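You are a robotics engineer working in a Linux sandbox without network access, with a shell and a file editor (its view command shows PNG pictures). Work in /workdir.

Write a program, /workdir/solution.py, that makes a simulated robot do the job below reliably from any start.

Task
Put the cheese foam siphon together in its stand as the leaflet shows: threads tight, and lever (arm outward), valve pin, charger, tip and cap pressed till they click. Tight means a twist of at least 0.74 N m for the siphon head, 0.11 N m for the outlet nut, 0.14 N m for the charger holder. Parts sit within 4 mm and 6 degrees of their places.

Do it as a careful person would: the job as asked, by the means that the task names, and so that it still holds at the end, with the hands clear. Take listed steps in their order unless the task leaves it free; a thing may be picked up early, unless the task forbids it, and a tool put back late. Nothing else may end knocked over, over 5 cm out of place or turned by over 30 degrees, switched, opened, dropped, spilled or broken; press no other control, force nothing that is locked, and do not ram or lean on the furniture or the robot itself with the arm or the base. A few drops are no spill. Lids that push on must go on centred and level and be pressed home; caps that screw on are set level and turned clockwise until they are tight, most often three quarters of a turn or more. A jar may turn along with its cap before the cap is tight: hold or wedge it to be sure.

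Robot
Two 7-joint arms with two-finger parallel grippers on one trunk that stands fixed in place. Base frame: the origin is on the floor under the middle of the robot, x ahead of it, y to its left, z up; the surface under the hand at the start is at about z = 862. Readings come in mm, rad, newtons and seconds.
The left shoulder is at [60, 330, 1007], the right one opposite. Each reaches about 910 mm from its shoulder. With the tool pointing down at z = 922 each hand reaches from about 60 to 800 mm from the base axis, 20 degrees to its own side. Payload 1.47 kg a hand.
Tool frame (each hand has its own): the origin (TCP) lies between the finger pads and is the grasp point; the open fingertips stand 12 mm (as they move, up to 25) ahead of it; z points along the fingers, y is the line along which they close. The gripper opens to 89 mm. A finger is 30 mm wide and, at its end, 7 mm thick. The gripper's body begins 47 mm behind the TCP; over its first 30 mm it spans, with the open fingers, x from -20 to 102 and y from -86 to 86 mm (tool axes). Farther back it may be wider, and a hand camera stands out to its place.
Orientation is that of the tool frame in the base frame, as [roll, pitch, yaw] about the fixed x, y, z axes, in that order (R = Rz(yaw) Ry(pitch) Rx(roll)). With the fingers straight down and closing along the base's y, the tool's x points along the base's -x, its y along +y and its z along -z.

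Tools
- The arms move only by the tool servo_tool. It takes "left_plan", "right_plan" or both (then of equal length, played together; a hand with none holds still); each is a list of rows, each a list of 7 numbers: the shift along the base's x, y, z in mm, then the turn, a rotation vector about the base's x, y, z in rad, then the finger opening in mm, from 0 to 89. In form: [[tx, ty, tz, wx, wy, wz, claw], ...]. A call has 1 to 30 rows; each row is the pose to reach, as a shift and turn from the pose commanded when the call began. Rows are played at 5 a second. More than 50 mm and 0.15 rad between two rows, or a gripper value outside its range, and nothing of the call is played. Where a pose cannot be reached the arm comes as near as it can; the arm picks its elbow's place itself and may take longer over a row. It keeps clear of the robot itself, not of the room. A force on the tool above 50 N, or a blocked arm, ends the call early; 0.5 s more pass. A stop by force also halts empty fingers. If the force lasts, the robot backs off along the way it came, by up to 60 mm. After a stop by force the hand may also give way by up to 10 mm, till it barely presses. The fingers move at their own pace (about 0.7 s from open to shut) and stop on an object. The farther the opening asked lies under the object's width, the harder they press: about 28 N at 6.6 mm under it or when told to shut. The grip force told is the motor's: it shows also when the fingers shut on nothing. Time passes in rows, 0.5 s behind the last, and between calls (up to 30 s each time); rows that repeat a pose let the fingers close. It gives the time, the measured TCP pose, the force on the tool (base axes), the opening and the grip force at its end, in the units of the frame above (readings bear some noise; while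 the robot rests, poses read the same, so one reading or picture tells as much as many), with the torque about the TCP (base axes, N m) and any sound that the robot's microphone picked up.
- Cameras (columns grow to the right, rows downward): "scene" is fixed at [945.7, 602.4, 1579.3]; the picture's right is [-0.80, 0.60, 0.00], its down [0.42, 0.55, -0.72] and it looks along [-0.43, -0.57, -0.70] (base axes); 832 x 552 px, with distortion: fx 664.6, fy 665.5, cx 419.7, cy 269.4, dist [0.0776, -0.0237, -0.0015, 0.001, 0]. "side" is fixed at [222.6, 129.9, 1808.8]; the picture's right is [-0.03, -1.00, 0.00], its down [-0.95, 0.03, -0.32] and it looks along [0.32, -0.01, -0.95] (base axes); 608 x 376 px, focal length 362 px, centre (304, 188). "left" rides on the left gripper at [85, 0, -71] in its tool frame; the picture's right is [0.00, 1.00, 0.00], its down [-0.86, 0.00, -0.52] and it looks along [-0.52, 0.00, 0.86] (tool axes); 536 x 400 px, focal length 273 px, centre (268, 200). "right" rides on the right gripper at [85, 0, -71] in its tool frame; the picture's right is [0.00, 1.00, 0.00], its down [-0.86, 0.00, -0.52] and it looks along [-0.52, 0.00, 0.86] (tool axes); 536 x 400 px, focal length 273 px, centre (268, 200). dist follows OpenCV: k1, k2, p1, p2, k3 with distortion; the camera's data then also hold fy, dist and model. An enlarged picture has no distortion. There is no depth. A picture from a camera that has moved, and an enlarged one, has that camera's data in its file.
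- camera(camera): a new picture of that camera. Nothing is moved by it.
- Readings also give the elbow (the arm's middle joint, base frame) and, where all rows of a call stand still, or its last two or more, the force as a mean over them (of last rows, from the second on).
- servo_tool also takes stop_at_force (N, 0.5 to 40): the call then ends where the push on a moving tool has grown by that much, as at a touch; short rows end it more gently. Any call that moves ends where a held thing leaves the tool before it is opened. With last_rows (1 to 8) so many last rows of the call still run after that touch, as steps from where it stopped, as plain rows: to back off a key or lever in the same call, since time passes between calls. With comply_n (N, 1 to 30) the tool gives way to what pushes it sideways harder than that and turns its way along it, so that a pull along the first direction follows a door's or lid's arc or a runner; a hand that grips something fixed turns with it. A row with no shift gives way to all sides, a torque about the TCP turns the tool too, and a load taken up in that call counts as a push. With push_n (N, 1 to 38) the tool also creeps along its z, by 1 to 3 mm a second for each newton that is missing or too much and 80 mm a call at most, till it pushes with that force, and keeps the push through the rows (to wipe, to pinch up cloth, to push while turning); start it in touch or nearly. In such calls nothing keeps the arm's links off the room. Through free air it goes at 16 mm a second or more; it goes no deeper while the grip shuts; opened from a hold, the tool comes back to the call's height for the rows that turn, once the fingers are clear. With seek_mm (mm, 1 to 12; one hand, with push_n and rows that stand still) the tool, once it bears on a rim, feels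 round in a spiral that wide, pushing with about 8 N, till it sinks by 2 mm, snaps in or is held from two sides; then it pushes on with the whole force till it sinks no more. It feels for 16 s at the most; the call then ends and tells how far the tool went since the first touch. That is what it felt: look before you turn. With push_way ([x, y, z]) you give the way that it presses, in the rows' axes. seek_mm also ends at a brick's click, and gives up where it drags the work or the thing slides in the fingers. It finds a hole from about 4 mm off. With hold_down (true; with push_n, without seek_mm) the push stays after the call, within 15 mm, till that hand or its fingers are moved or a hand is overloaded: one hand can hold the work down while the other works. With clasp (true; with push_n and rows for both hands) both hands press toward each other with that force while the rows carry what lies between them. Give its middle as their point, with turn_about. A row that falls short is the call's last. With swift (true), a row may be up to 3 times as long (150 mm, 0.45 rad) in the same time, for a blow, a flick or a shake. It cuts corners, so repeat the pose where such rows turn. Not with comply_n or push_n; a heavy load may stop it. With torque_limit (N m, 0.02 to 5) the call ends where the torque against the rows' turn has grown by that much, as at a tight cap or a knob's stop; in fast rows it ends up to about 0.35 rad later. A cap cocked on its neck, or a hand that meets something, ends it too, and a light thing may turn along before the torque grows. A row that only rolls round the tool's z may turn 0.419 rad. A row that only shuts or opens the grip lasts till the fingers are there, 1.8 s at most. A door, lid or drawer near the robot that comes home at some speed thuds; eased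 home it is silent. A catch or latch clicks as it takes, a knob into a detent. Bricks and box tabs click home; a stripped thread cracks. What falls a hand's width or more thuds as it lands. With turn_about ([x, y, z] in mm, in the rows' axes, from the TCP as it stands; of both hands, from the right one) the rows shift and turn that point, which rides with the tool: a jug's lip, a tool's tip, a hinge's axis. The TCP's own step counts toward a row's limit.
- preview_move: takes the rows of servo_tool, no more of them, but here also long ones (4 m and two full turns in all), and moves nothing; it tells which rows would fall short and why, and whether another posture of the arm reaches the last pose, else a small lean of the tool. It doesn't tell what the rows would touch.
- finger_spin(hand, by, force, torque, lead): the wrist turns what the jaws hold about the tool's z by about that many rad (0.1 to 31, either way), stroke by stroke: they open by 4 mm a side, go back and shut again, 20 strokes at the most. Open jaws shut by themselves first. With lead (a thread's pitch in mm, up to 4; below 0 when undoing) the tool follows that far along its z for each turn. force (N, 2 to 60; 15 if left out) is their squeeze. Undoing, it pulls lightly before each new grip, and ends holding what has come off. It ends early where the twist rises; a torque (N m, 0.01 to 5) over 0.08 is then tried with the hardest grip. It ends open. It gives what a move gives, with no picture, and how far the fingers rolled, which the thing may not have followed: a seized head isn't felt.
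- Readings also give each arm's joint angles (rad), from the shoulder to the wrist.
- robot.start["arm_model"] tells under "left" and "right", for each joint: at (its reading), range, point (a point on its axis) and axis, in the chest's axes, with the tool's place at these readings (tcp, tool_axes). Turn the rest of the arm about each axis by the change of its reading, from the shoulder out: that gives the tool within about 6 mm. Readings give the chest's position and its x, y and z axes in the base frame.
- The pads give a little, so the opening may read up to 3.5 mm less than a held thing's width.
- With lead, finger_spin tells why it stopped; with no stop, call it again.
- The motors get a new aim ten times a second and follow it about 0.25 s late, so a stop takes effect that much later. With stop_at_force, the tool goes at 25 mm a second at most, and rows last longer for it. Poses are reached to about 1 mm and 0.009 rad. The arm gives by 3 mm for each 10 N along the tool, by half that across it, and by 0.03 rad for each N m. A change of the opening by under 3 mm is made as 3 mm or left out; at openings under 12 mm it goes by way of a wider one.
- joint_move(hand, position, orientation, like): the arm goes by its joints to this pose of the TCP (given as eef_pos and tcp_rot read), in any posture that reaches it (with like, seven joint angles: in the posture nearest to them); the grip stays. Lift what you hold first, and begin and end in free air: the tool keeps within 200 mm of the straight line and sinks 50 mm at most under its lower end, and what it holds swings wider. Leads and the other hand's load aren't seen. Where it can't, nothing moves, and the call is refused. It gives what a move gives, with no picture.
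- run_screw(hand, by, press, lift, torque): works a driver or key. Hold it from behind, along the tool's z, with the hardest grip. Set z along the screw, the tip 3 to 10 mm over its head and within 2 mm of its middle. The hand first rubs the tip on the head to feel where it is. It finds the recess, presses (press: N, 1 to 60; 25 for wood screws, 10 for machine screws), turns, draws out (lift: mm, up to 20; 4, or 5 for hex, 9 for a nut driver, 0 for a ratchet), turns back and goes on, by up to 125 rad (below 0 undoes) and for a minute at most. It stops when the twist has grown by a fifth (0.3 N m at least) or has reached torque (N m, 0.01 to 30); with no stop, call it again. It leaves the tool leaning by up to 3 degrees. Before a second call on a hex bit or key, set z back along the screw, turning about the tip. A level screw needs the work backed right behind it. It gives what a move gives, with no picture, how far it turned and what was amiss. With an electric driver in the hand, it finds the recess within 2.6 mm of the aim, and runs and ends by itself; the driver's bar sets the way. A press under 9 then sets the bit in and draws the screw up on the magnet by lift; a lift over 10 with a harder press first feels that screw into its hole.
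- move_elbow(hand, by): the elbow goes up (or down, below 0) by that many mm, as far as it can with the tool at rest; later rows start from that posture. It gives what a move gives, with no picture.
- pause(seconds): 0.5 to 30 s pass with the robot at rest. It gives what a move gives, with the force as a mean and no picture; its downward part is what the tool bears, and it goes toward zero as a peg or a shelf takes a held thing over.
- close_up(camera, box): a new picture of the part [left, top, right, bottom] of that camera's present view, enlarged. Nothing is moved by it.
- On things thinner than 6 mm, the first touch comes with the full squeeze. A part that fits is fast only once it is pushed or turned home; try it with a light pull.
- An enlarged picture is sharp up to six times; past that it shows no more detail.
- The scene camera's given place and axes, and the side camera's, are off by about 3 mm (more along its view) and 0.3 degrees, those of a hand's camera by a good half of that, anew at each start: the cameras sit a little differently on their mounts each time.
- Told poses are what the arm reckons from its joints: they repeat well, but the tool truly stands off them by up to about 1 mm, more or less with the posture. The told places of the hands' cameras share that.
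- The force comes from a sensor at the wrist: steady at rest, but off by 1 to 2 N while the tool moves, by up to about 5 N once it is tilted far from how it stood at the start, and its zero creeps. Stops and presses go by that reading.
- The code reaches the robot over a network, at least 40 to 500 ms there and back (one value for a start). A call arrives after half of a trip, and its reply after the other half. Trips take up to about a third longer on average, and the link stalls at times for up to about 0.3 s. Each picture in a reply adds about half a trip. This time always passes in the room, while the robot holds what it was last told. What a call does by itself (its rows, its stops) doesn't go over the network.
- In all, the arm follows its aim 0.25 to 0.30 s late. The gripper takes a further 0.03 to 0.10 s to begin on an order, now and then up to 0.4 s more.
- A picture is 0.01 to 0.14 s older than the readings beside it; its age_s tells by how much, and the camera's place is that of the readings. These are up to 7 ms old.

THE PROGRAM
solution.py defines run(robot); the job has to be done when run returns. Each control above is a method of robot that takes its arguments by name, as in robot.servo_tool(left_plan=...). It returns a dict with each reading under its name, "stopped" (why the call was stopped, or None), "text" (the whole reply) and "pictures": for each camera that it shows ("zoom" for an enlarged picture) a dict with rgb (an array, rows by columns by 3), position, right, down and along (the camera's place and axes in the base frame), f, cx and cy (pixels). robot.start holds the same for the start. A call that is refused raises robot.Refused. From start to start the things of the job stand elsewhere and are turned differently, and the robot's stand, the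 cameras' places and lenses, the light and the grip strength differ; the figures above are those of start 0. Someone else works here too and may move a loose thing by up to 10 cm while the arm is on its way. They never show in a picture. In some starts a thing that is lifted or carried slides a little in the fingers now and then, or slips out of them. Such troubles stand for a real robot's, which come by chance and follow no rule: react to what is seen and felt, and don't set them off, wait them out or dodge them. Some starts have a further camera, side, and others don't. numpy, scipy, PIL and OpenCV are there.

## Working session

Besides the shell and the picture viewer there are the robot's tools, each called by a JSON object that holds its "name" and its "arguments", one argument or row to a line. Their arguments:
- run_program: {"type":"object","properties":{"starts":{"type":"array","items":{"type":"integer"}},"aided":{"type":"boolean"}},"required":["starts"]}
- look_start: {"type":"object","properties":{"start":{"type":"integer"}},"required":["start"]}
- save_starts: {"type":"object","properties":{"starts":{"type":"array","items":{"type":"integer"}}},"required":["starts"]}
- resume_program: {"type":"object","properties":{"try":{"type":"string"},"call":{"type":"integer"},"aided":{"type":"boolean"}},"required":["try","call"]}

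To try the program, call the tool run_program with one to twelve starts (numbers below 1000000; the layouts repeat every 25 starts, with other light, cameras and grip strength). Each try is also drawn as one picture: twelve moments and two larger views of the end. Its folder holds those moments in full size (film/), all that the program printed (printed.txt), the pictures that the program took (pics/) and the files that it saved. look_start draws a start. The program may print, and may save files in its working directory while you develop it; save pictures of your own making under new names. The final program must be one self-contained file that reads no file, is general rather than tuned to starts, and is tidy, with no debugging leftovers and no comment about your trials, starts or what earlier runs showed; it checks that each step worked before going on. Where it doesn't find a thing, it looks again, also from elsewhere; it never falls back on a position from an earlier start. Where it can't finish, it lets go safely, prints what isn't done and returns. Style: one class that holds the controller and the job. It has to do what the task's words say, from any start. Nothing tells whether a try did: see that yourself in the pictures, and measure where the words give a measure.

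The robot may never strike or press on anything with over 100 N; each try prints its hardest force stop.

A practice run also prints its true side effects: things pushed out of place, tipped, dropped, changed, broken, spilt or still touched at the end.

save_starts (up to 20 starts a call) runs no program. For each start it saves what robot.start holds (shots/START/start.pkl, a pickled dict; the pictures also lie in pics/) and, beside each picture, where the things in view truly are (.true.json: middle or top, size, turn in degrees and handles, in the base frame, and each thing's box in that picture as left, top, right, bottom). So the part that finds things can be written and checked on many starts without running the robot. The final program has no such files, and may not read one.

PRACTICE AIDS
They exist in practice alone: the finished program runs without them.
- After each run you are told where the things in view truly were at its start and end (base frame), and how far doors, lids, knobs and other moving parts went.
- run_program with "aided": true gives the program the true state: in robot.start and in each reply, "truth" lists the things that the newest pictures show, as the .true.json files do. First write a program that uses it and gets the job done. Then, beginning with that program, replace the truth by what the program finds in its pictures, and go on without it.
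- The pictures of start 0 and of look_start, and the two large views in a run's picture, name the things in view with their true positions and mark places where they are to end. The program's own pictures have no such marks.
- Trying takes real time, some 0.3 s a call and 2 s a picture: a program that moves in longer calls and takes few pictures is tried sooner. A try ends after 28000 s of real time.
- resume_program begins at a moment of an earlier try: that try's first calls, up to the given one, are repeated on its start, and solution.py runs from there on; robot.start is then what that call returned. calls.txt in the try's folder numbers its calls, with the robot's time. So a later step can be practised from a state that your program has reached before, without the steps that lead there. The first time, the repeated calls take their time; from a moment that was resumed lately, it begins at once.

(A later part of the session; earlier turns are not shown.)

```bash
cd /workdir; ls; wc -l src/*.py dev/*; cat src/0_head.py
```

```text
__pycache__
dev
pics
runs
shots
solution.py
src
start0
tmp
   260 src/0_head.py
    54 src/1_init.py
   254 src/2_plan.py
   123 src/3_see.py
   167 src/4_fit.py
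   229 src/5_find.py
   108 src/6_take.py
   127 src/7_set.py
   132 src/8_fasten.py
     3 src/9_run.py
    40 dev/e1.py
    33 dev/e2.py
    30 dev/e3.py
    15 dev/e4.py
    48 dev/e5.py
    18 dev/e6.py
    85 dev/hook.py
   141 dev/lib0.py
     3 dev/log
     9 dev/mk
    14 dev/mont.py
    34 dev/off.py
    24 dev/rect.py
  1457 dev/sol.py
  1542 dev/soldev.py
    23 dev/t_all.py
    24 dev/t_col.py
    18 dev/t_fing.py
    16 dev/t_fit.py
    16 dev/t_guess.py
    21 dev/t_mount.py
    27 dev/t_plan.py
    65 dev/t_ref.py
    31 dev/t_rz.py
  5191 total
"""Puts the cheese foam siphon together in its stand.

Units are mm, rad and newtons. A pose is a 4 x 4 matrix, in the base frame unless said otherwise.
A part's own frame has its origin in the middle of its foot, with z up as it sits in the siphon.
"""
import heapq
import itertools
import operator

import cv2
import numpy as np
from scipy.spatial.transform import Rotation

X, Y, Z = np.eye(3)
HANDS = ("left", "right")
OTHER = {"left": "right", "right": "left"}
WORTH = operator.itemgetter("worth")

# The arm's links with all joints at zero; the left arm counts every other joint the other way round.
UPPER_ARM = np.array([52.5, 0, 293.0])
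FOREARM = np.array([-77.5, 0, 342.5])
WRIST = np.array([-76.0, 0, 246.8])
JOINT_SIGNS = {"left": np.array([-1, 1, -1, 1, -1, 1, -1]), "right": np.ones(7)}

MAT_Z = 862.0
TABLE_Z = 850.0
MAT_HALF = np.array([187.5, 330.0])
LEAFLET_LEAN = 0.52

# Turned shapes: (radius, height, colour of the face that begins there), from the foot's middle outward.
PROFILES = {
    "stand": [(0, 0, "steel"), (59.7, 0, "steel"), (59.7, 7.1, "steel"), (58.6, 8.9, "steel"), (36.6, 8.9, "steel"),
              (36.6, 38, "steel"), (33.6, 38, "steel"), (32.2, 36.4, "steel"), (32.2, 9.5, "steel"), (0, 9.5, None)],
    "bottle": [(0, 0, None), (25, 0, None), (30.85, 4.8, None), (30.85, 112.4, None), (21.85, 128.3, None),
               (21.85, 145.2, "steel"), (18.75, 145.2, "steel"), (18.75, 20, "steel"), (0, 20, None)],
    "sieve": [(0, 0, None), (15, 0, "white"), (17.6, 3, "white"), (17.6, 14, "white"), (21.5, 14, "white"),
              (21.5, 18, "white"), (15, 18, "steel"), (15, 3.1, "steel"), (0, 3.1, None)],
    "gasket": [(10.4, 0, "red"), (13, 0, "red"), (14.5, 1.5, "red"), (14.5, 6, "red"), (21.4, 6, "red"),
               (21.4, 10, "red"), (10.4, 10, "red"), (10.4, 0, None)],
    "head": [(0, 15, "steel"), (22.5, 15, "steel"), (22.5, 0, "steel"), (28.8, 0, "steel"), (29.05, 4.2, "black"),
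             (29.05, 23.9, "steel"), (28.95, 28.9, "steel"), (26.93, 32, "steel"), (0, 32, None)],
    "outlet": [(0, 0, None), (7.95, 0, "steel"), (7.95, 11.4, "steel"), (7.45, 11.9, "steel"), (5.3, 11.9, "steel"),
               (4.5, 11.2, "steel"), (4.5, 0, "steel"), (0, 0, None)],
    "inlet": [(0, 0, None), (9.85, 0, "steel"), (9.85, 11.4, "steel"), (9.27, 11.9, "steel"), (5.6, 11.9, "steel"),
              (4.8, 11.2, "steel"), (4.8, 0, "steel"), (0, 0, None)],
    "peg": [(0, 0, None), (3, 0, "steel"), (3, 6, "steel"), (2, 7, "steel"), (0, 7, None)],
    "lever": [(0, 8, "black"), (3.9, 8, "black"), (3.9, 0, "black"), (7, 0, "black"), (7, 9.1, "black"),
              (6, 10.1, "black"), (0, 10.1, None)],
    "stub": [(0, 0, "black"), (4, 0, "black"), (4, 6.5, None)],
    "bend": [(4, 0, "black"), (4, 3, None)],
    "arm": [(0, 0, "black"), (4, 0, "black"), (4, 19, None)],
    "pin": [(0, 0, "brass"), (2.8, 0, "brass"), (3.85, 1, "brass"), (3.85, 4, None), (3.85, 5.9, "brass"),
            (3.85, 24.1, None), (3.85, 26, "brass"), (3.85, 29, "brass"), (2.8, 30, "brass"), (0, 30, None)],
    "nut": [(0, 33, "black"), (8.9, 33, "black"), (8.9, 0, "black"), (11.6, 0, "black"), (11.6, 34.1, "black"),
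            (10.6, 36, "black"), (4.8, 36, "black"), (4.8, 43, "black"), (3.8, 44, "black"), (0, 44, None)],
    "charger": [(0, 0, "blue"), (3.1, 0, "blue"), (4.1, 0.9, "blue"), (4.1, 12.7, "blue"), (7.8, 20, "blue"),
                (8.9, 25, "blue"), (8.9, 56.8, "blue"), (6.8, 62.9, "blue"), (0, 65.2, None)],
    "holder": [(0, 70, "black"), (11.5, 70, "black"), (11.5, 0, "steel"), (13.5, 0, "steel"),
               (13.5, 44.1, "black"), (13.8, 72, "steel"), (13.3, 74.3, "steel"), (11, 77, "steel"), (0, 77, None)],
    "tip": [(0, 8, None), (5.3, 8, None), (5.3, 0.8, None), (6.1, 0, "white"), (9.5, 0, "white"), (9.5, 16, "white"),
            (6, 22, "white"), (5, 31, "white"), (4, 33, "white"), (0, 33, None)],
    "cap": [(0, 10, None), (5.8, 10, None), (5.8, 0, "yellow"), (9, 0, "yellow"), (9, 15, "yellow"),
            (7, 18, "yellow"), (0, 18, None)],
    "post": [(0, 0, None), (7.5, 0, "blue"), (7.5, 19, "blue"), (3, 19, "blue"), (3, 27, "blue"), (0, 27, None)],
}
OUTLET = np.array([-17.0, 0, 32])
INLET = np.array([15.0, 0, 32])
PEG = np.array([-3.0, -21, 32])
ARM_END = np.array([28.1, 0, -18.1])
ARM_SLANT = -0.335

# Things that are more than one turned shape: (profile, where its foot is, its turn about y).
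COMPOUNDS = {
    "head": [("head", (0, 0, 0), 0), ("outlet", OUTLET, 0), ("inlet", INLET, 0), ("peg", PEG, 0)],
    "bosses": [("outlet", OUTLET, 0), ("inlet", INLET, 0), ("peg", PEG, 0)],
    "lever": [("lever", (0, 0, 0), 0), ("stub", (8.5, 0, 6), 1.66), ("bend", (20.2, 0, 3.2), -0.96),
              ("arm", ARM_END, ARM_SLANT)],
    "block": [("post", (60, 6, 4), 0)],
    "leaflet": [],
}
# Square shapes: (lowest corner, highest corner, colour).
BOXES = {
    "block": [((-85, -29, 0), (85, 29, 4), "blue"), ((-85, -16, 4), (25, 28, 14), "blue")],
    "leaflet": [((0, -210, 7), (3, 210, 305), "white")],
}
# Colours against the mat's, as logarithms of lightness, green and warmth: (usual value, usual spread).
SHADES = np.float32([(1 / 3, 1 / 3, 1 / 3), (-0.5, 1, -0.5), (1, 0, -1)])
COLOURS = {
    "steel": ((-0.5, -0.10, 0.0), (2.0, 0.06, 0.2)), "white": ((0.3, -0.09, 0.04), (1.0, 0.055, 0.15)),
    "black": ((-1.6, -0.07, -0.02), (1.0, 0.075, 0.25)), "red": ((-0.7, -0.56, 1.08), (1.5, 0.35, 0.7)),
    "brass": ((-0.8, 0.28, 1.05), (1.5, 0.35, 0.75)), "yellow": ((-0.4, 0.38, 1.4), (1.5, 0.45, 0.9)),
    "blue": ((-0.7, -0.08, -0.8), (1.5, 0.25, 0.5)),
}
FACETS = 48
STANDING = ("stand", "bottle", "sieve", "gasket", "head", "cap", "block")
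PARTS = ("stand", "bottle", "sieve", "gasket", "head", "lever", "pin", "nut", "charger", "holder", "tip", "cap")

# Where a part is taken: (height of the spot on its axis, width there, how far the fingertips reach past the spot,
# how far the spot may lie off the pads' middle, the height that has to stay bare to set the part in).
HANDLES = {
    "stand": [(26, 73.4, 11, 4, 10)], "bottle": [(138, 43.7, 7, 7, 45), (85, 61.7, 12, 6, 45)],
    "sieve": [(16, 43, 5, 9, 0)], "gasket": [(8, 43, 5, 9, -8)], "head": [(16, 58, 11, 4, -2)],
    "lever": [(5, 8, 4, 10, -99)], "pin": [(22, 7.7, 4, 8, 13.3)], "nut": [(26, 23.2, 8, 7, 13.5)],
    "charger": [(46, 17.8, 8, 7, 22)], "holder": [(56, 27.4, 9, 7, 40)], "tip": [(10.5, 19, 7, 7, 1.2)],
    "cap": [(10, 18, 6, 7, -4)],
}
# Where a part goes: (the part that bears it, its place and turn on that, how deep the two engage).
SEATS = {
    "bottle": ("stand", 8 * Z, 0, 30), "sieve": ("bottle", 131 * Z, 0, 14), "gasket": ("sieve", 12 * Z, 0, 6),
    "head": ("bottle", 133 * Z, 0, 19), "lever": ("head", PEG, -np.pi / 2, 7), "pin": ("head", OUTLET, 0, 12),
    "nut": ("head", OUTLET, 0, 30), "charger": ("head", INLET, 0, 12), "holder": ("head", INLET, 0, 65),
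    "tip": ("nut", 36 * Z, 0, 8), "cap": ("tip", 23 * Z, 0, 10),
}
SQUASHED = {"gasket": 28}
STROKE = -3.6
CROWN = {"head": 14, "nut": 20, "holder": 54}
TIGHT = {"head": 0.74, "nut": 0.11, "holder": 0.14}


def unit(v):
    return v / (np.linalg.norm(v, axis=-1, keepdims=True) + 1e-12)


def dot(a, b):
    return np.sum(a * b, axis=-1)


def size(v):
    return np.linalg.norm(v, axis=-1)


def heading(azimuth, elevation=0.0):
    azimuth, elevation = np.broadcast_arrays(azimuth, elevation)
    return np.stack([np.cos(azimuth) * np.cos(elevation), np.sin(azimuth) * np.cos(elevation), np.sin(elevation)], -1)


def bearing(v):
    return np.arctan2(v[..., 1], v[..., 0])


def wrap(angle):
    return (angle + np.pi) % (2 * np.pi) - np.pi


def circle(count):
    return np.arange(count) * 2 * np.pi / count


def grid(*axes):
    return [a.ravel() for a in np.meshgrid(*axes, indexing="ij")]


def evenly(weights, count):
    """Indices of so many samples, spread by their weights."""
    shares = np.sort(np.arange(count) * 0.618034 % 1)
    return np.searchsorted(np.cumsum(weights), shares * weights.sum())[:count * (len(weights) > 0)]


def shift(*v):
    """The pose(s) of a plain shift, given as one vector or as x, y and z."""
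    v = np.asarray(v[0]) if len(v) == 1 else np.stack(np.broadcast_arrays(*v), -1)
    pose = np.tile(np.eye(4), v.shape[:-1] + (1, 1))
    pose[..., :3, 3] = v
    return pose


def turn(axis, angle=1.0):
    """The pose(s) of a plain turn by the rotation vector axis * angle."""
    vector = np.asarray(angle, float)[..., None] * axis
    pose = np.tile(np.eye(4), vector.shape[:-1] + (1, 1))
    pose[..., :3, :3] = Rotation.from_rotvec(vector.reshape(-1, 3)).as_matrix().reshape(vector.shape + (3,))
    return pose


def inverse(pose):
    return np.linalg.inv(pose)


def place(pose):
    return pose[..., :3, 3]


def axis(pose, i=2):
    return pose[..., :3, i]


def carry(pose, points):
    """Points given in the pose's frame, in the frame around it."""
    return points @ np.swapaxes(pose[..., :3, :3], -1, -2) + (place(pose)[..., None, :] if np.ndim(points) > 1
                                                             else place(pose))


def twist(start, end):
    """The rotation vector that turns one pose's axes into another's."""
    return Rotation.from_matrix(end[:3, :3] @ start[:3, :3].T).as_rotvec()


def angles(pose):
    """Roll, pitch and yaw of a pose."""
    yaw = bearing(axis(pose, 0))
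    rest = turn(Z, -yaw) @ pose
    return [float(np.arctan2(-rest[1, 2], rest[1, 1])), float(np.arctan2(-rest[2, 0], rest[0, 0])), float(yaw)]


def tip_ahead(opening):
    """How far the fingertips stand ahead of the TCP at this opening."""
    return np.sqrt(55.0 ** 2 - (opening / 2 - 9) ** 2) - 30.0


def hand_boxes(opening):
    """Boxes round the half of the hand on the tool's +y side, as (lowest corner, highest corner)."""
    y, z = opening / 2, tip_ahead(opening)
    return np.array([
        [(-15.5, y, z - 38), (15.5, y + 6.5, z)], [(-8.5, y, z - 45), (8.5, y + 13, z - 11.5)],
        [(-14, y + 1, z - 52), (14, y + 22, z - 38)], [(-14, y + 2, z - 75), (14, y + 38, z - 52)],
        [(-12, 0, -98), (12, y + 46, -48)], [(-26, 0, -82), (26, 57, -44)], [(-42, 0, -165), (42, 62, -78)],
        [(-62, 0, -124), (-35, 22, -74)], [(67, 0, -106), (114, 17, -55)], [(38, 0, -135), (85, 10, -80)]])


def box_distance(points, boxes):
    """Signed distance of each point (rows) to each box (columns)."""
    gap = np.maximum(boxes[:, 0] - points[:, None], points[:, None] - boxes[:, 1])
    return size(np.maximum(gap, 0)) + np.minimum(gap.max(-1), 0)


def box_corners(boxes):
    return np.array([corner for box in boxes for corner in itertools.product(*zip(box[0], box[1]))], float)


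def boxes_cut(points, eye, boxes):
    """Whether the line from each point to the eye passes through one of the boxes."""
    way = (eye - points + 1e-9)[:, None, None]
    reach = (boxes - points[:, None, None]) / way
    enter, leave = reach.min(2).max(-1), reach.max(2).min(-1)
    return (np.maximum(enter, 0.002) < np.minimum(leave, 1)).any(1)


def profile_cut(points, eye, profile):
    """Whether the line from each point to the eye passes through a face of the turned shape."""
    corners = np.array([corner[:2] for corner in profile], float)
    sides = np.diff(corners, axis=0)
    outward, upward = (unit(sides)[:, ::-1] * (1, -1)).T
    start, way = points[:, None], unit(eye - points)[:, None]
    level = outward * corners[:-1, 0] + upward * (corners[:-1, 1] - start[..., 2])
    a = outward ** 2 * dot(way[..., :2], way[..., :2]) - (upward * way[..., 2]) ** 2 + 1e-12
    b = outward ** 2 * dot(start[..., :2], way[..., :2]) + upward * way[..., 2] * level
    c = outward ** 2 * dot(start[..., :2], start[..., :2]) - level ** 2
    far = (np.multiply.outer((1, -1), np.sqrt(np.maximum(b ** 2 - a * c, 0))) - b) / a
    hits = start + far[..., None] * way
    off = np.stack([size(hits[..., :2]), hits[..., 2]], -1) - corners[:-1]
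    on_face = size(off - np.clip(dot(off, sides) / dot(sides, sides), 0, 1)[..., None] * sides) < 0.01
    return (on_face & (far > 0)).any((0, 2))


def displaced(pose, middle, change):
    """The pose after a shift (first three numbers) and a turn (last three) about a point of its own."""
    pivot = carry(pose, middle)
    return shift(pivot + change[:3]) @ turn(change[3:]) @ shift(-pivot) @ pose
```

```bash
cd /workdir; cat src/1_init.py src/2_plan.py
```

```text
class SiphonAssembler:
    """The controller of both arms and their cameras, and the job itself."""

    def __init__(self, robot):
        self.robot = robot
        self.state = dict(robot.start)
        model = robot.start["arm_model"]
        self.shoulder = {h: np.add(robot.start["chest position"], model[h]["point"][0]) for h in HANDS}
        self.limits = {h: np.array(model[h]["range"]) for h in HANDS}
        self.claw = {h: 89.0 for h in HANDS}
        self.held = {h: None for h in HANDS}      # (part, its pose in the tool frame)
        self.poses = {}                           # of the things that are not in a hand
        self.built = []
        self.mat = None
        self.lenses = dict(robot.start["pictures"])
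        self.mount = {h: inverse(self.tool(h)) @ self.camera_pose(self.lenses[h]) for h in HANDS}
        self.mount_error = {h: np.zeros(3) for h in HANDS}
        self.mat_colour = {}
        self.cache = {}

    # ------------------------------------------------------------------ readings and plain moves

    def command(self, control, **arguments):
        reply = getattr(self.robot, control)(**arguments)
        self.state.update(reply)
        return reply

    def tool(self, hand):
        pose = shift(self.state[hand + "_eef_pos"])
        pose[:3, :3] = Rotation.from_euler("xyz", self.state[hand + "_tcp_rot"]).as_matrix()
        return pose

    def joints(self, hand):
        return np.array(self.state[hand + "_joint angles"])

    def opening(self, hand):
        return float(np.clip(self.state[hand + "_gripper_width"], 0, 89))

    def force(self, hand):
        return np.array(self.state[hand + "_contact_force"])

    def nudge(self, hand, by=(0, 0, 0), rotation=(0, 0, 0), claw=None, pace=30.0, swing=0.14, rest=0, **options):
        """Shift and turn the tool along a straight line, by pace mm and swing rad a row at most."""
        if claw is not None:
            self.claw[hand] = float(np.clip(claw, 0, 89))
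        count = int(np.clip(np.ceil(max(size(by) / pace, size(rotation) / swing)), 1, 30 - rest))
        rows = [[float(v) for v in np.r_[by, rotation] * min(i + 1, count) / count] + [self.claw[hand]]
                for i in range(count + rest)]
        return self.command("servo_tool", **{hand + "_plan": rows}, **options)

    def slide(self, hand, goal, **options):
        now = self.tool(hand)
        return self.nudge(hand, place(goal) - place(now), twist(now, goal), **options)

    # ------------------------------------------------------------------ postures, clearance and paths

    def links(self, hand, joints):
        """The tool's pose and the places of elbow and wrist at these joint angles."""
        q = np.moveaxis(joints * JOINT_SIGNS[hand], -1, 0)
        elbow = shift(self.shoulder[hand]) @ turn(Z, q[0]) @ turn(Y, q[1]) @ turn(Z, q[2]) @ shift(UPPER_ARM)
        wrist = elbow @ turn(Y, q[3]) @ shift(FOREARM)
        return wrist @ turn(Z, q[4]) @ turn(Y, q[5]) @ shift(WRIST) @ turn(Z, q[6] + np.pi), place(elbow), place(wrist)

    def posture(self, hand, tools, swing, flip):
        """Joint angles for the tool poses with the elbow swung so far, and their strain (inf: out of reach)."""
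        upper, fore = size(UPPER_ARM), size(FOREARM)
        kinks = np.arctan2(UPPER_ARM[0], UPPER_ARM[2]), np.arctan2(-FOREARM[0], FOREARM[2])
        z = axis(tools)
        back = place(tools) - WRIST[2] * z - self.shoulder[hand]
        x6 = flip * unit(np.cross(np.cross(back - upper * Z, z), z))
        for _ in range(9):
            wrist = back - WRIST[0] * x6
            span, out = size(wrist)[..., None], unit(wrist)
            along = np.clip((upper ** 2 - fore ** 2 + span ** 2) / (2 * span), -upper, upper)
            up = unit(Z - out * out[..., 2:])
            bend = np.cos(swing) * up + np.sin(swing) * np.cross(out, up)
            elbow = along * out + np.sqrt(upper ** 2 - along ** 2) * bend
            y4, lower = np.cross(bend, out), unit(wrist - elbow)
            z4 = np.cos(kinks[1]) * lower + np.sin(kinks[1]) * np.cross(y4, lower)
            y6 = flip * unit(np.cross(z4, z))
            unsettled = size(np.cross(y6, z) - x6)
            x6 = unit(0.3 * x6 + np.cross(y6, z))
        x4 = np.cross(y4, z4)
        q4 = sum(kinks) + np.arccos(np.clip(dot(unit(elbow), lower), -1, 1))
        x3 = np.cos(q4)[..., None] * x4 + np.sin(q4)[..., None] * z4
        z3 = np.cross(x3, y4)
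        side = np.where(x3[..., 2] > 0, -1, 1)
        q = np.stack([bearing(side[..., None] * z3), side * np.arccos(np.clip(z3[..., 2], -1, 1)),
                      np.arctan2(side * y4[..., 2], -side * x3[..., 2]), q4,
                      np.arctan2(-dot(y6, x4), dot(y6, y4)), np.arctan2(dot(np.cross(z4, z), y6), dot(z4, z)),
                      np.arctan2(-dot(axis(tools, 0), y6), -dot(axis(tools, 0), x6))], -1) * JOINT_SIGNS[hand]
        spare = np.minimum(q - self.limits[hand][:, 0], self.limits[hand][:, 1] - q).min(-1)
        span = span[..., 0]
        strain = (0.5 * swing ** 2 + 4 * np.maximum(0.5 - spare, 0) + 4 * np.maximum(0.6 - abs(q[..., 5]), 0)
                  + np.maximum(span - 600, 0) / 25 + np.maximum(280 - span, 0) / 50
                  + 2 * np.maximum(q[..., 5] - 2.3, 0) + np.maximum(160 - size(wrist[..., :2]), 0) / 50)
        good = (unsettled < 0.02) & (spare > 0.12) & (span < 638) & (span > 210) & (abs(q[..., 5]) > 0.25)
        return q, np.where(good & (q[..., 5] < 2.7) & (elbow[..., 2] > 40), strain, np.inf)

    def balls(self, name):
        """Balls (x, y, z, radius) that fill a thing out, in its own frame."""
        if ("balls", name) not in self.cache:
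            found = []
            for profile, local in self.pieces(name):
                for (r0, z0, _), (r1, z1, _) in zip(PROFILES[profile], PROFILES[profile][1:]):
                    if z1 <= z0:
                        continue
                    ball = min(r0, r1, (z1 - z0) / 2 + 0.5, 14)
                    for share in np.linspace(0, 1, 1 + int((z1 - z0) / max(ball, 3))):
                        height = z0 + ball - 0.5 + share * (z1 - z0 - 2 * ball + 1)
                        ring = np.interp(height, (z0, z1), (r0, r1)) - ball
                        points = ring * heading(circle(1 + int(2 * np.pi * ring / max(ball, 8)))) + height * Z
                        found += [(*p, ball) for p in carry(local, points)]
            for low, high, _ in BOXES.get(name, []):
                step, ball = (22, 10) if name == "leaflet" else (7, 2)
                spans = [np.linspace(a + 2, b - 2, 1 + int((b - a) / step)) for a, b in zip(low, high)]
                found += [(*p, ball) for p in itertools.product(*spans)]
            self.cache["balls", name] = np.array(found)
        return self.cache["balls", name]

    def balls_at(self, name, pose):
        balls = self.balls(name)
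        return np.c_[carry(pose, balls[:, :3]), balls[:, 3]]

    def arm_balls(self, hand, joints):
        """The tool's pose, and the middles and radii of balls round wrist, forearm and upper arm."""
        tool, elbow, wrist = self.links(hand, joints)
        middles = [place(tool) - 190 * axis(tool), place(tool) - 245 * axis(tool)]
        middles += [wrist + share * (elbow - wrist) for share in (0, 0.2, 0.4, 0.6, 0.8, 1)]
        middles += [(elbow + self.shoulder[hand]) / 2]
        return tool, np.stack(middles, -2), np.array([50, 60, 80, 75, 75, 80, 85, 85, 80])

    def obstacles(self, hand, ignore=()):
        """Balls round all that this hand has to keep clear of."""
        found = [self.balls_at(name, pose) for name, pose in self.poses.items() if name not in ignore]
        found.append([(*(self.shoulder[h] - drop * Z), 75) for h in HANDS for drop in (0, 70, 140)])
        other = OTHER[hand]
        if other not in ignore:
            tool, middles, radii = self.arm_balls(other, self.joints(other))
            points = np.concatenate([np.column_stack(grid(*np.linspace(*box, 3).T))
                                     for box in hand_boxes(self.opening(other))])
            points = carry(tool, np.r_[points, points * (1, -1, 1)])
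            found += [np.c_[middles, radii], np.c_[points, np.full(len(points), 4)],
                      [(*carry(tool, -115 * Z), 55)]]
            if self.held[other]:
                found.append(self.balls_at(self.held[other][0], tool @ self.held[other][1]))
        return np.concatenate(found)

    def floor(self, points):
        """The height of mat or table under the points."""
        return np.where(self.mat_margin(points) > -2, MAT_Z, TABLE_Z)

    def mat_margin(self, points):
        """How far inside the mat's edge the points lie."""
        return (MAT_HALF - abs((points - place(self.mat)) @ self.mat[:3, :2])).min(-1)

    def hand_clearance(self, tools, opening, obstacles, load=None):
        """The room between the hand, with its load, and the obstacles or the table, up to 40 mm."""
        boxes = hand_boxes(opening)
        if load:
            balls = self.balls_at(*load)
            balls[:, 1] = abs(balls[:, 1])
            low, high = (balls[:, :3] - balls[:, 3:]).min(0), (balls[:, :3] + balls[:, 3:]).max(0)
            boxes = np.r_[boxes, [[low, high]]]
        corners = carry(tools, np.r_[box_corners(boxes), box_corners(boxes) * (1, -1, 1)])
        fingertips = np.arange(corners.shape[1]) % (8 * len(boxes)) < 16
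        room = np.minimum((corners[..., 2] - self.floor(corners) + 9 * fingertips).min(-1) - 1, 40)
        low, high = corners.min((0, 1)), corners.max((0, 1))
        obstacles = obstacles[box_distance(obstacles[:, :3], np.array([[low, high]]))[:, 0] < obstacles[:, 3] + 40]
        local = carry(inverse(tools), obstacles[:, :3])
        local[..., 1] = abs(local[..., 1])
        outside = np.maximum(boxes[:, 0].min(0) - local, local - boxes[:, 1].max(0)).max(-1)
        which, ball = np.nonzero(outside < obstacles[:, 3] + 40)
        np.minimum.at(room, which, box_distance(local[which, ball], boxes).min(1) - obstacles[ball, 3])
        return room

    def arm_clearance(self, hand, joints, obstacles):
        """The room between the arm's links and the obstacles or the table."""
        _, middles, radii = self.arm_balls(hand, joints)
        middles, radii = middles[:, :-1], radii[:-1]
        coarse = obstacles[(obstacles[:, 3] > 20) | (np.arange(len(obstacles)) % 5 == 0)]
        squares = dot(middles, middles)[..., None] - 2 * middles @ coarse[:, :3].T + dot(coarse[:, :3], coarse[:, :3])
        gaps = np.minimum((np.sqrt(abs(squares)) - coarse[:, 3]).min(-1), middles[..., 2] - MAT_Z)
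        return (gaps - radii).min(-1)

    def rank(self, hand, routes, costs=0.0, opening=None, ignore=(), room=8.0, load=None, keep=250):
        """Rate routes (short runs of tool poses); returns (cost, index, first joint angles), best first."""
        routes = routes[:, None] if routes.ndim == 3 else routes
        opening = self.opening(hand) if opening is None else opening
        solved = [self.posture(hand, routes, swing, flip) for swing in (0, -0.35, 0.35, -0.7, 0.7) for flip in (1, -1)]
        joints, strain = (np.stack(column, 1) for column in zip(*solved))
        cost = strain.max(-1) + np.reshape(costs, (-1, 1)) + 0.12 * size(joints[:, :, 0] - self.joints(hand))
        cost[abs(np.diff(joints[..., 3:], axis=2)).max((2, 3), initial=0) > 1.3] = np.inf
        order = np.argsort(cost.min(1))[:np.isfinite(cost.min(1)).sum()]
        obstacles = self.obstacles(hand, ignore)
        ranked = []
        for first in range(0, len(order), keep):
            batch = order[first:first + keep]
            if ranked and cost[batch[0]].min() > min(ranked)[0]:
                break
            gaps = np.min([self.hand_clearance(tools, opening, obstacles, load)
                           for tools in routes[batch].swapaxes(0, 1)], 0)
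            route, style = np.nonzero(np.isfinite(cost[batch]) & (gaps > room)[:, None])
            if len(route):
                chosen = joints[batch[route], style]
                arm = self.arm_clearance(hand, chosen.reshape(-1, 7), obstacles).reshape(len(route), -1).min(1)
                total = (cost[batch[route], style] + 1.5 * np.exp((room - gaps[route]) / (3 + abs(room)))
                         + np.exp(-np.maximum(arm, 0) / 15))
                ranked += [(c, i, tuple(q)) for c, i, q, gap in zip(total, batch[route], chosen[:, 0], arm) if gap > 3]
        return sorted(ranked)

    def clearance(self, hand, joints, obstacles):
        """The room round hand, load and arm at each set of joint angles."""
        return np.minimum(self.hand_clearance(self.links(hand, joints)[0], self.opening(hand), obstacles, self.held[hand]),
                          self.arm_clearance(hand, joints, obstacles) + 12)

    def leg_cost(self, hand, start, end, obstacles):
        """The cost of a straight move of the joints; inf where it comes too near to something."""
        path = np.linspace(start, end, 4 + int(abs(end - start).sum() / 0.09))
        tools = self.links(hand, path)[0]
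        points = place(tools)
        if (size(points - np.linspace(points[0], points[-1], len(path))).max() > 150
                or points[:, 2].min() < points[[0, -1], 2].min() - 35):
            return np.inf
        gaps = self.clearance(hand, path, obstacles)
        needed = np.minimum(np.minimum(gaps[0] - 2 + 0.15 * size(points - points[0]),
                                       gaps[-1] - 2 + 0.15 * size(points - points[-1])), 25)
        if (gaps < needed).any():
            return np.inf
        astray = max(-self.mat_margin(points).min(), 0) / 30 if self.held[hand] else 0
        return 0.6 + abs(end - start).max() + astray

    def find_path(self, hand, goal):
        """Joint angles to pass through on a clear way to the goal's, or None."""
        nodes = [self.joints(hand), np.array(goal)]
        for joints in nodes[:2] + [(nodes[0] + nodes[1]) / 2]:
            tool = self.links(hand, joints)[0]
            inward = unit((self.shoulder[hand] - place(tool)) * (1, 1, 0))
            high = max(MAT_Z + 320 - tool[2, 3], 110) * Z
            for step in (70 * Z, -80 * axis(tool), high / 2 + 40 * Z, high, high + 120 * inward, 50 * Z + 130 * inward):
                nodes.append(self.follow(hand, joints, step))
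        obstacles = self.obstacles(hand)
        gaps = self.clearance(hand, np.array(nodes), obstacles)
        nodes = [node for i, node in enumerate(nodes) if i < 2 or gaps[i] > 18]
        queue, settled = [(0.0, 0.0, True, [0])], set()
        while queue:
            _, cost, checked, path = heapq.heappop(queue)
            if path[-1] in settled:
                continue
            here = nodes[path[-1]]
            if not checked:
                cost += self.leg_cost(hand, nodes[path[-2]], here, obstacles)
                if np.isfinite(cost):
                    heapq.heappush(queue, (cost + abs(nodes[1] - here).max(), cost, True, path))
                continue
            if path[-1] == 1:
                return [nodes[i] for i in path[1:]]
            settled.add(path[-1])
            for i, node in enumerate(nodes):
                guess = cost + 0.6 + abs(node - here).max() + abs(nodes[1] - node).max()
                heapq.heappush(queue, (guess, cost, False, path + [i]))
        return None

    def follow(self, hand, joints, step):
        """Joint angles near to the given ones that shift the tool by about this step."""
        goal = shift(step) @ self.links(hand, joints)[0]
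        low, high = self.limits[hand].T + np.array([[0.1, 0.1, 0.1, 0.9, 0.1, 0.1, 0.1], [-0.1, -0.1, -0.1, -0.3, -0.1, -0.4, -0.1]])
        for _ in range(8):
            tools = self.links(hand, joints + np.r_[np.zeros((1, 7)), 1e-4 * np.eye(7)])[0]
            misses = np.c_[(place(goal) - place(tools)) / 150,
                           Rotation.from_matrix(goal[:3, :3] @ tools[:, :3, :3].swapaxes(1, 2)).as_rotvec()]
            slopes = (misses[0] - misses[1:]) / 1e-4
            change = slopes @ np.linalg.solve(slopes.T @ slopes + 0.03 * np.eye(6), misses[0])
            joints = np.clip(joints + change / max(1, abs(change).max() / 0.3), low, high)
        return joints

    def travel(self, hand, goal):
        """Bring the arm to these joint angles on a clear way; tells whether it got there."""
        path = self.find_path(hand, goal)
        if path is None:
            return False
        for joints in path:
            tool = self.links(hand, joints)[0]
            try:
                reply = self.command("joint_move", hand=hand, position=place(tool).tolist(), like=joints.tolist(),
                                     orientation=angles(tool))
            except self.robot.Refused:
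                return False
            if reply["stopped"] or size(place(self.tool(hand)) - place(tool)) > 10:
                return False
        return True

    def reach(self, hand, routes, costs=0.0, **options):
        """Go to the first pose of the best route that can be reached; returns its index, or None."""
        for _, index, joints in self.rank(hand, routes, costs, **options)[:12:2]:
            if self.travel(hand, joints):
                return index
        return None

    def park(self, hand):
        """Take the hand out to its own side, clear of the work."""
        side = np.sign(self.shoulder[hand][1])
        angle, radius, lean = grid(side * np.array([0.2, 0.5, 0.8]), (300, 350), (0, 0.5))
        spots = self.shoulder[hand] + radius[:, None] * heading(angle) + 150 * Z
        if size(spots - place(self.tool(hand))).min() > 20:
            self.reach(hand, shift(spots) @ turn(Z, angle) @ turn(Y, -lean) @ turn(X, np.pi), abs(angle - 0.5 * side),
                       load=self.held[hand])
```

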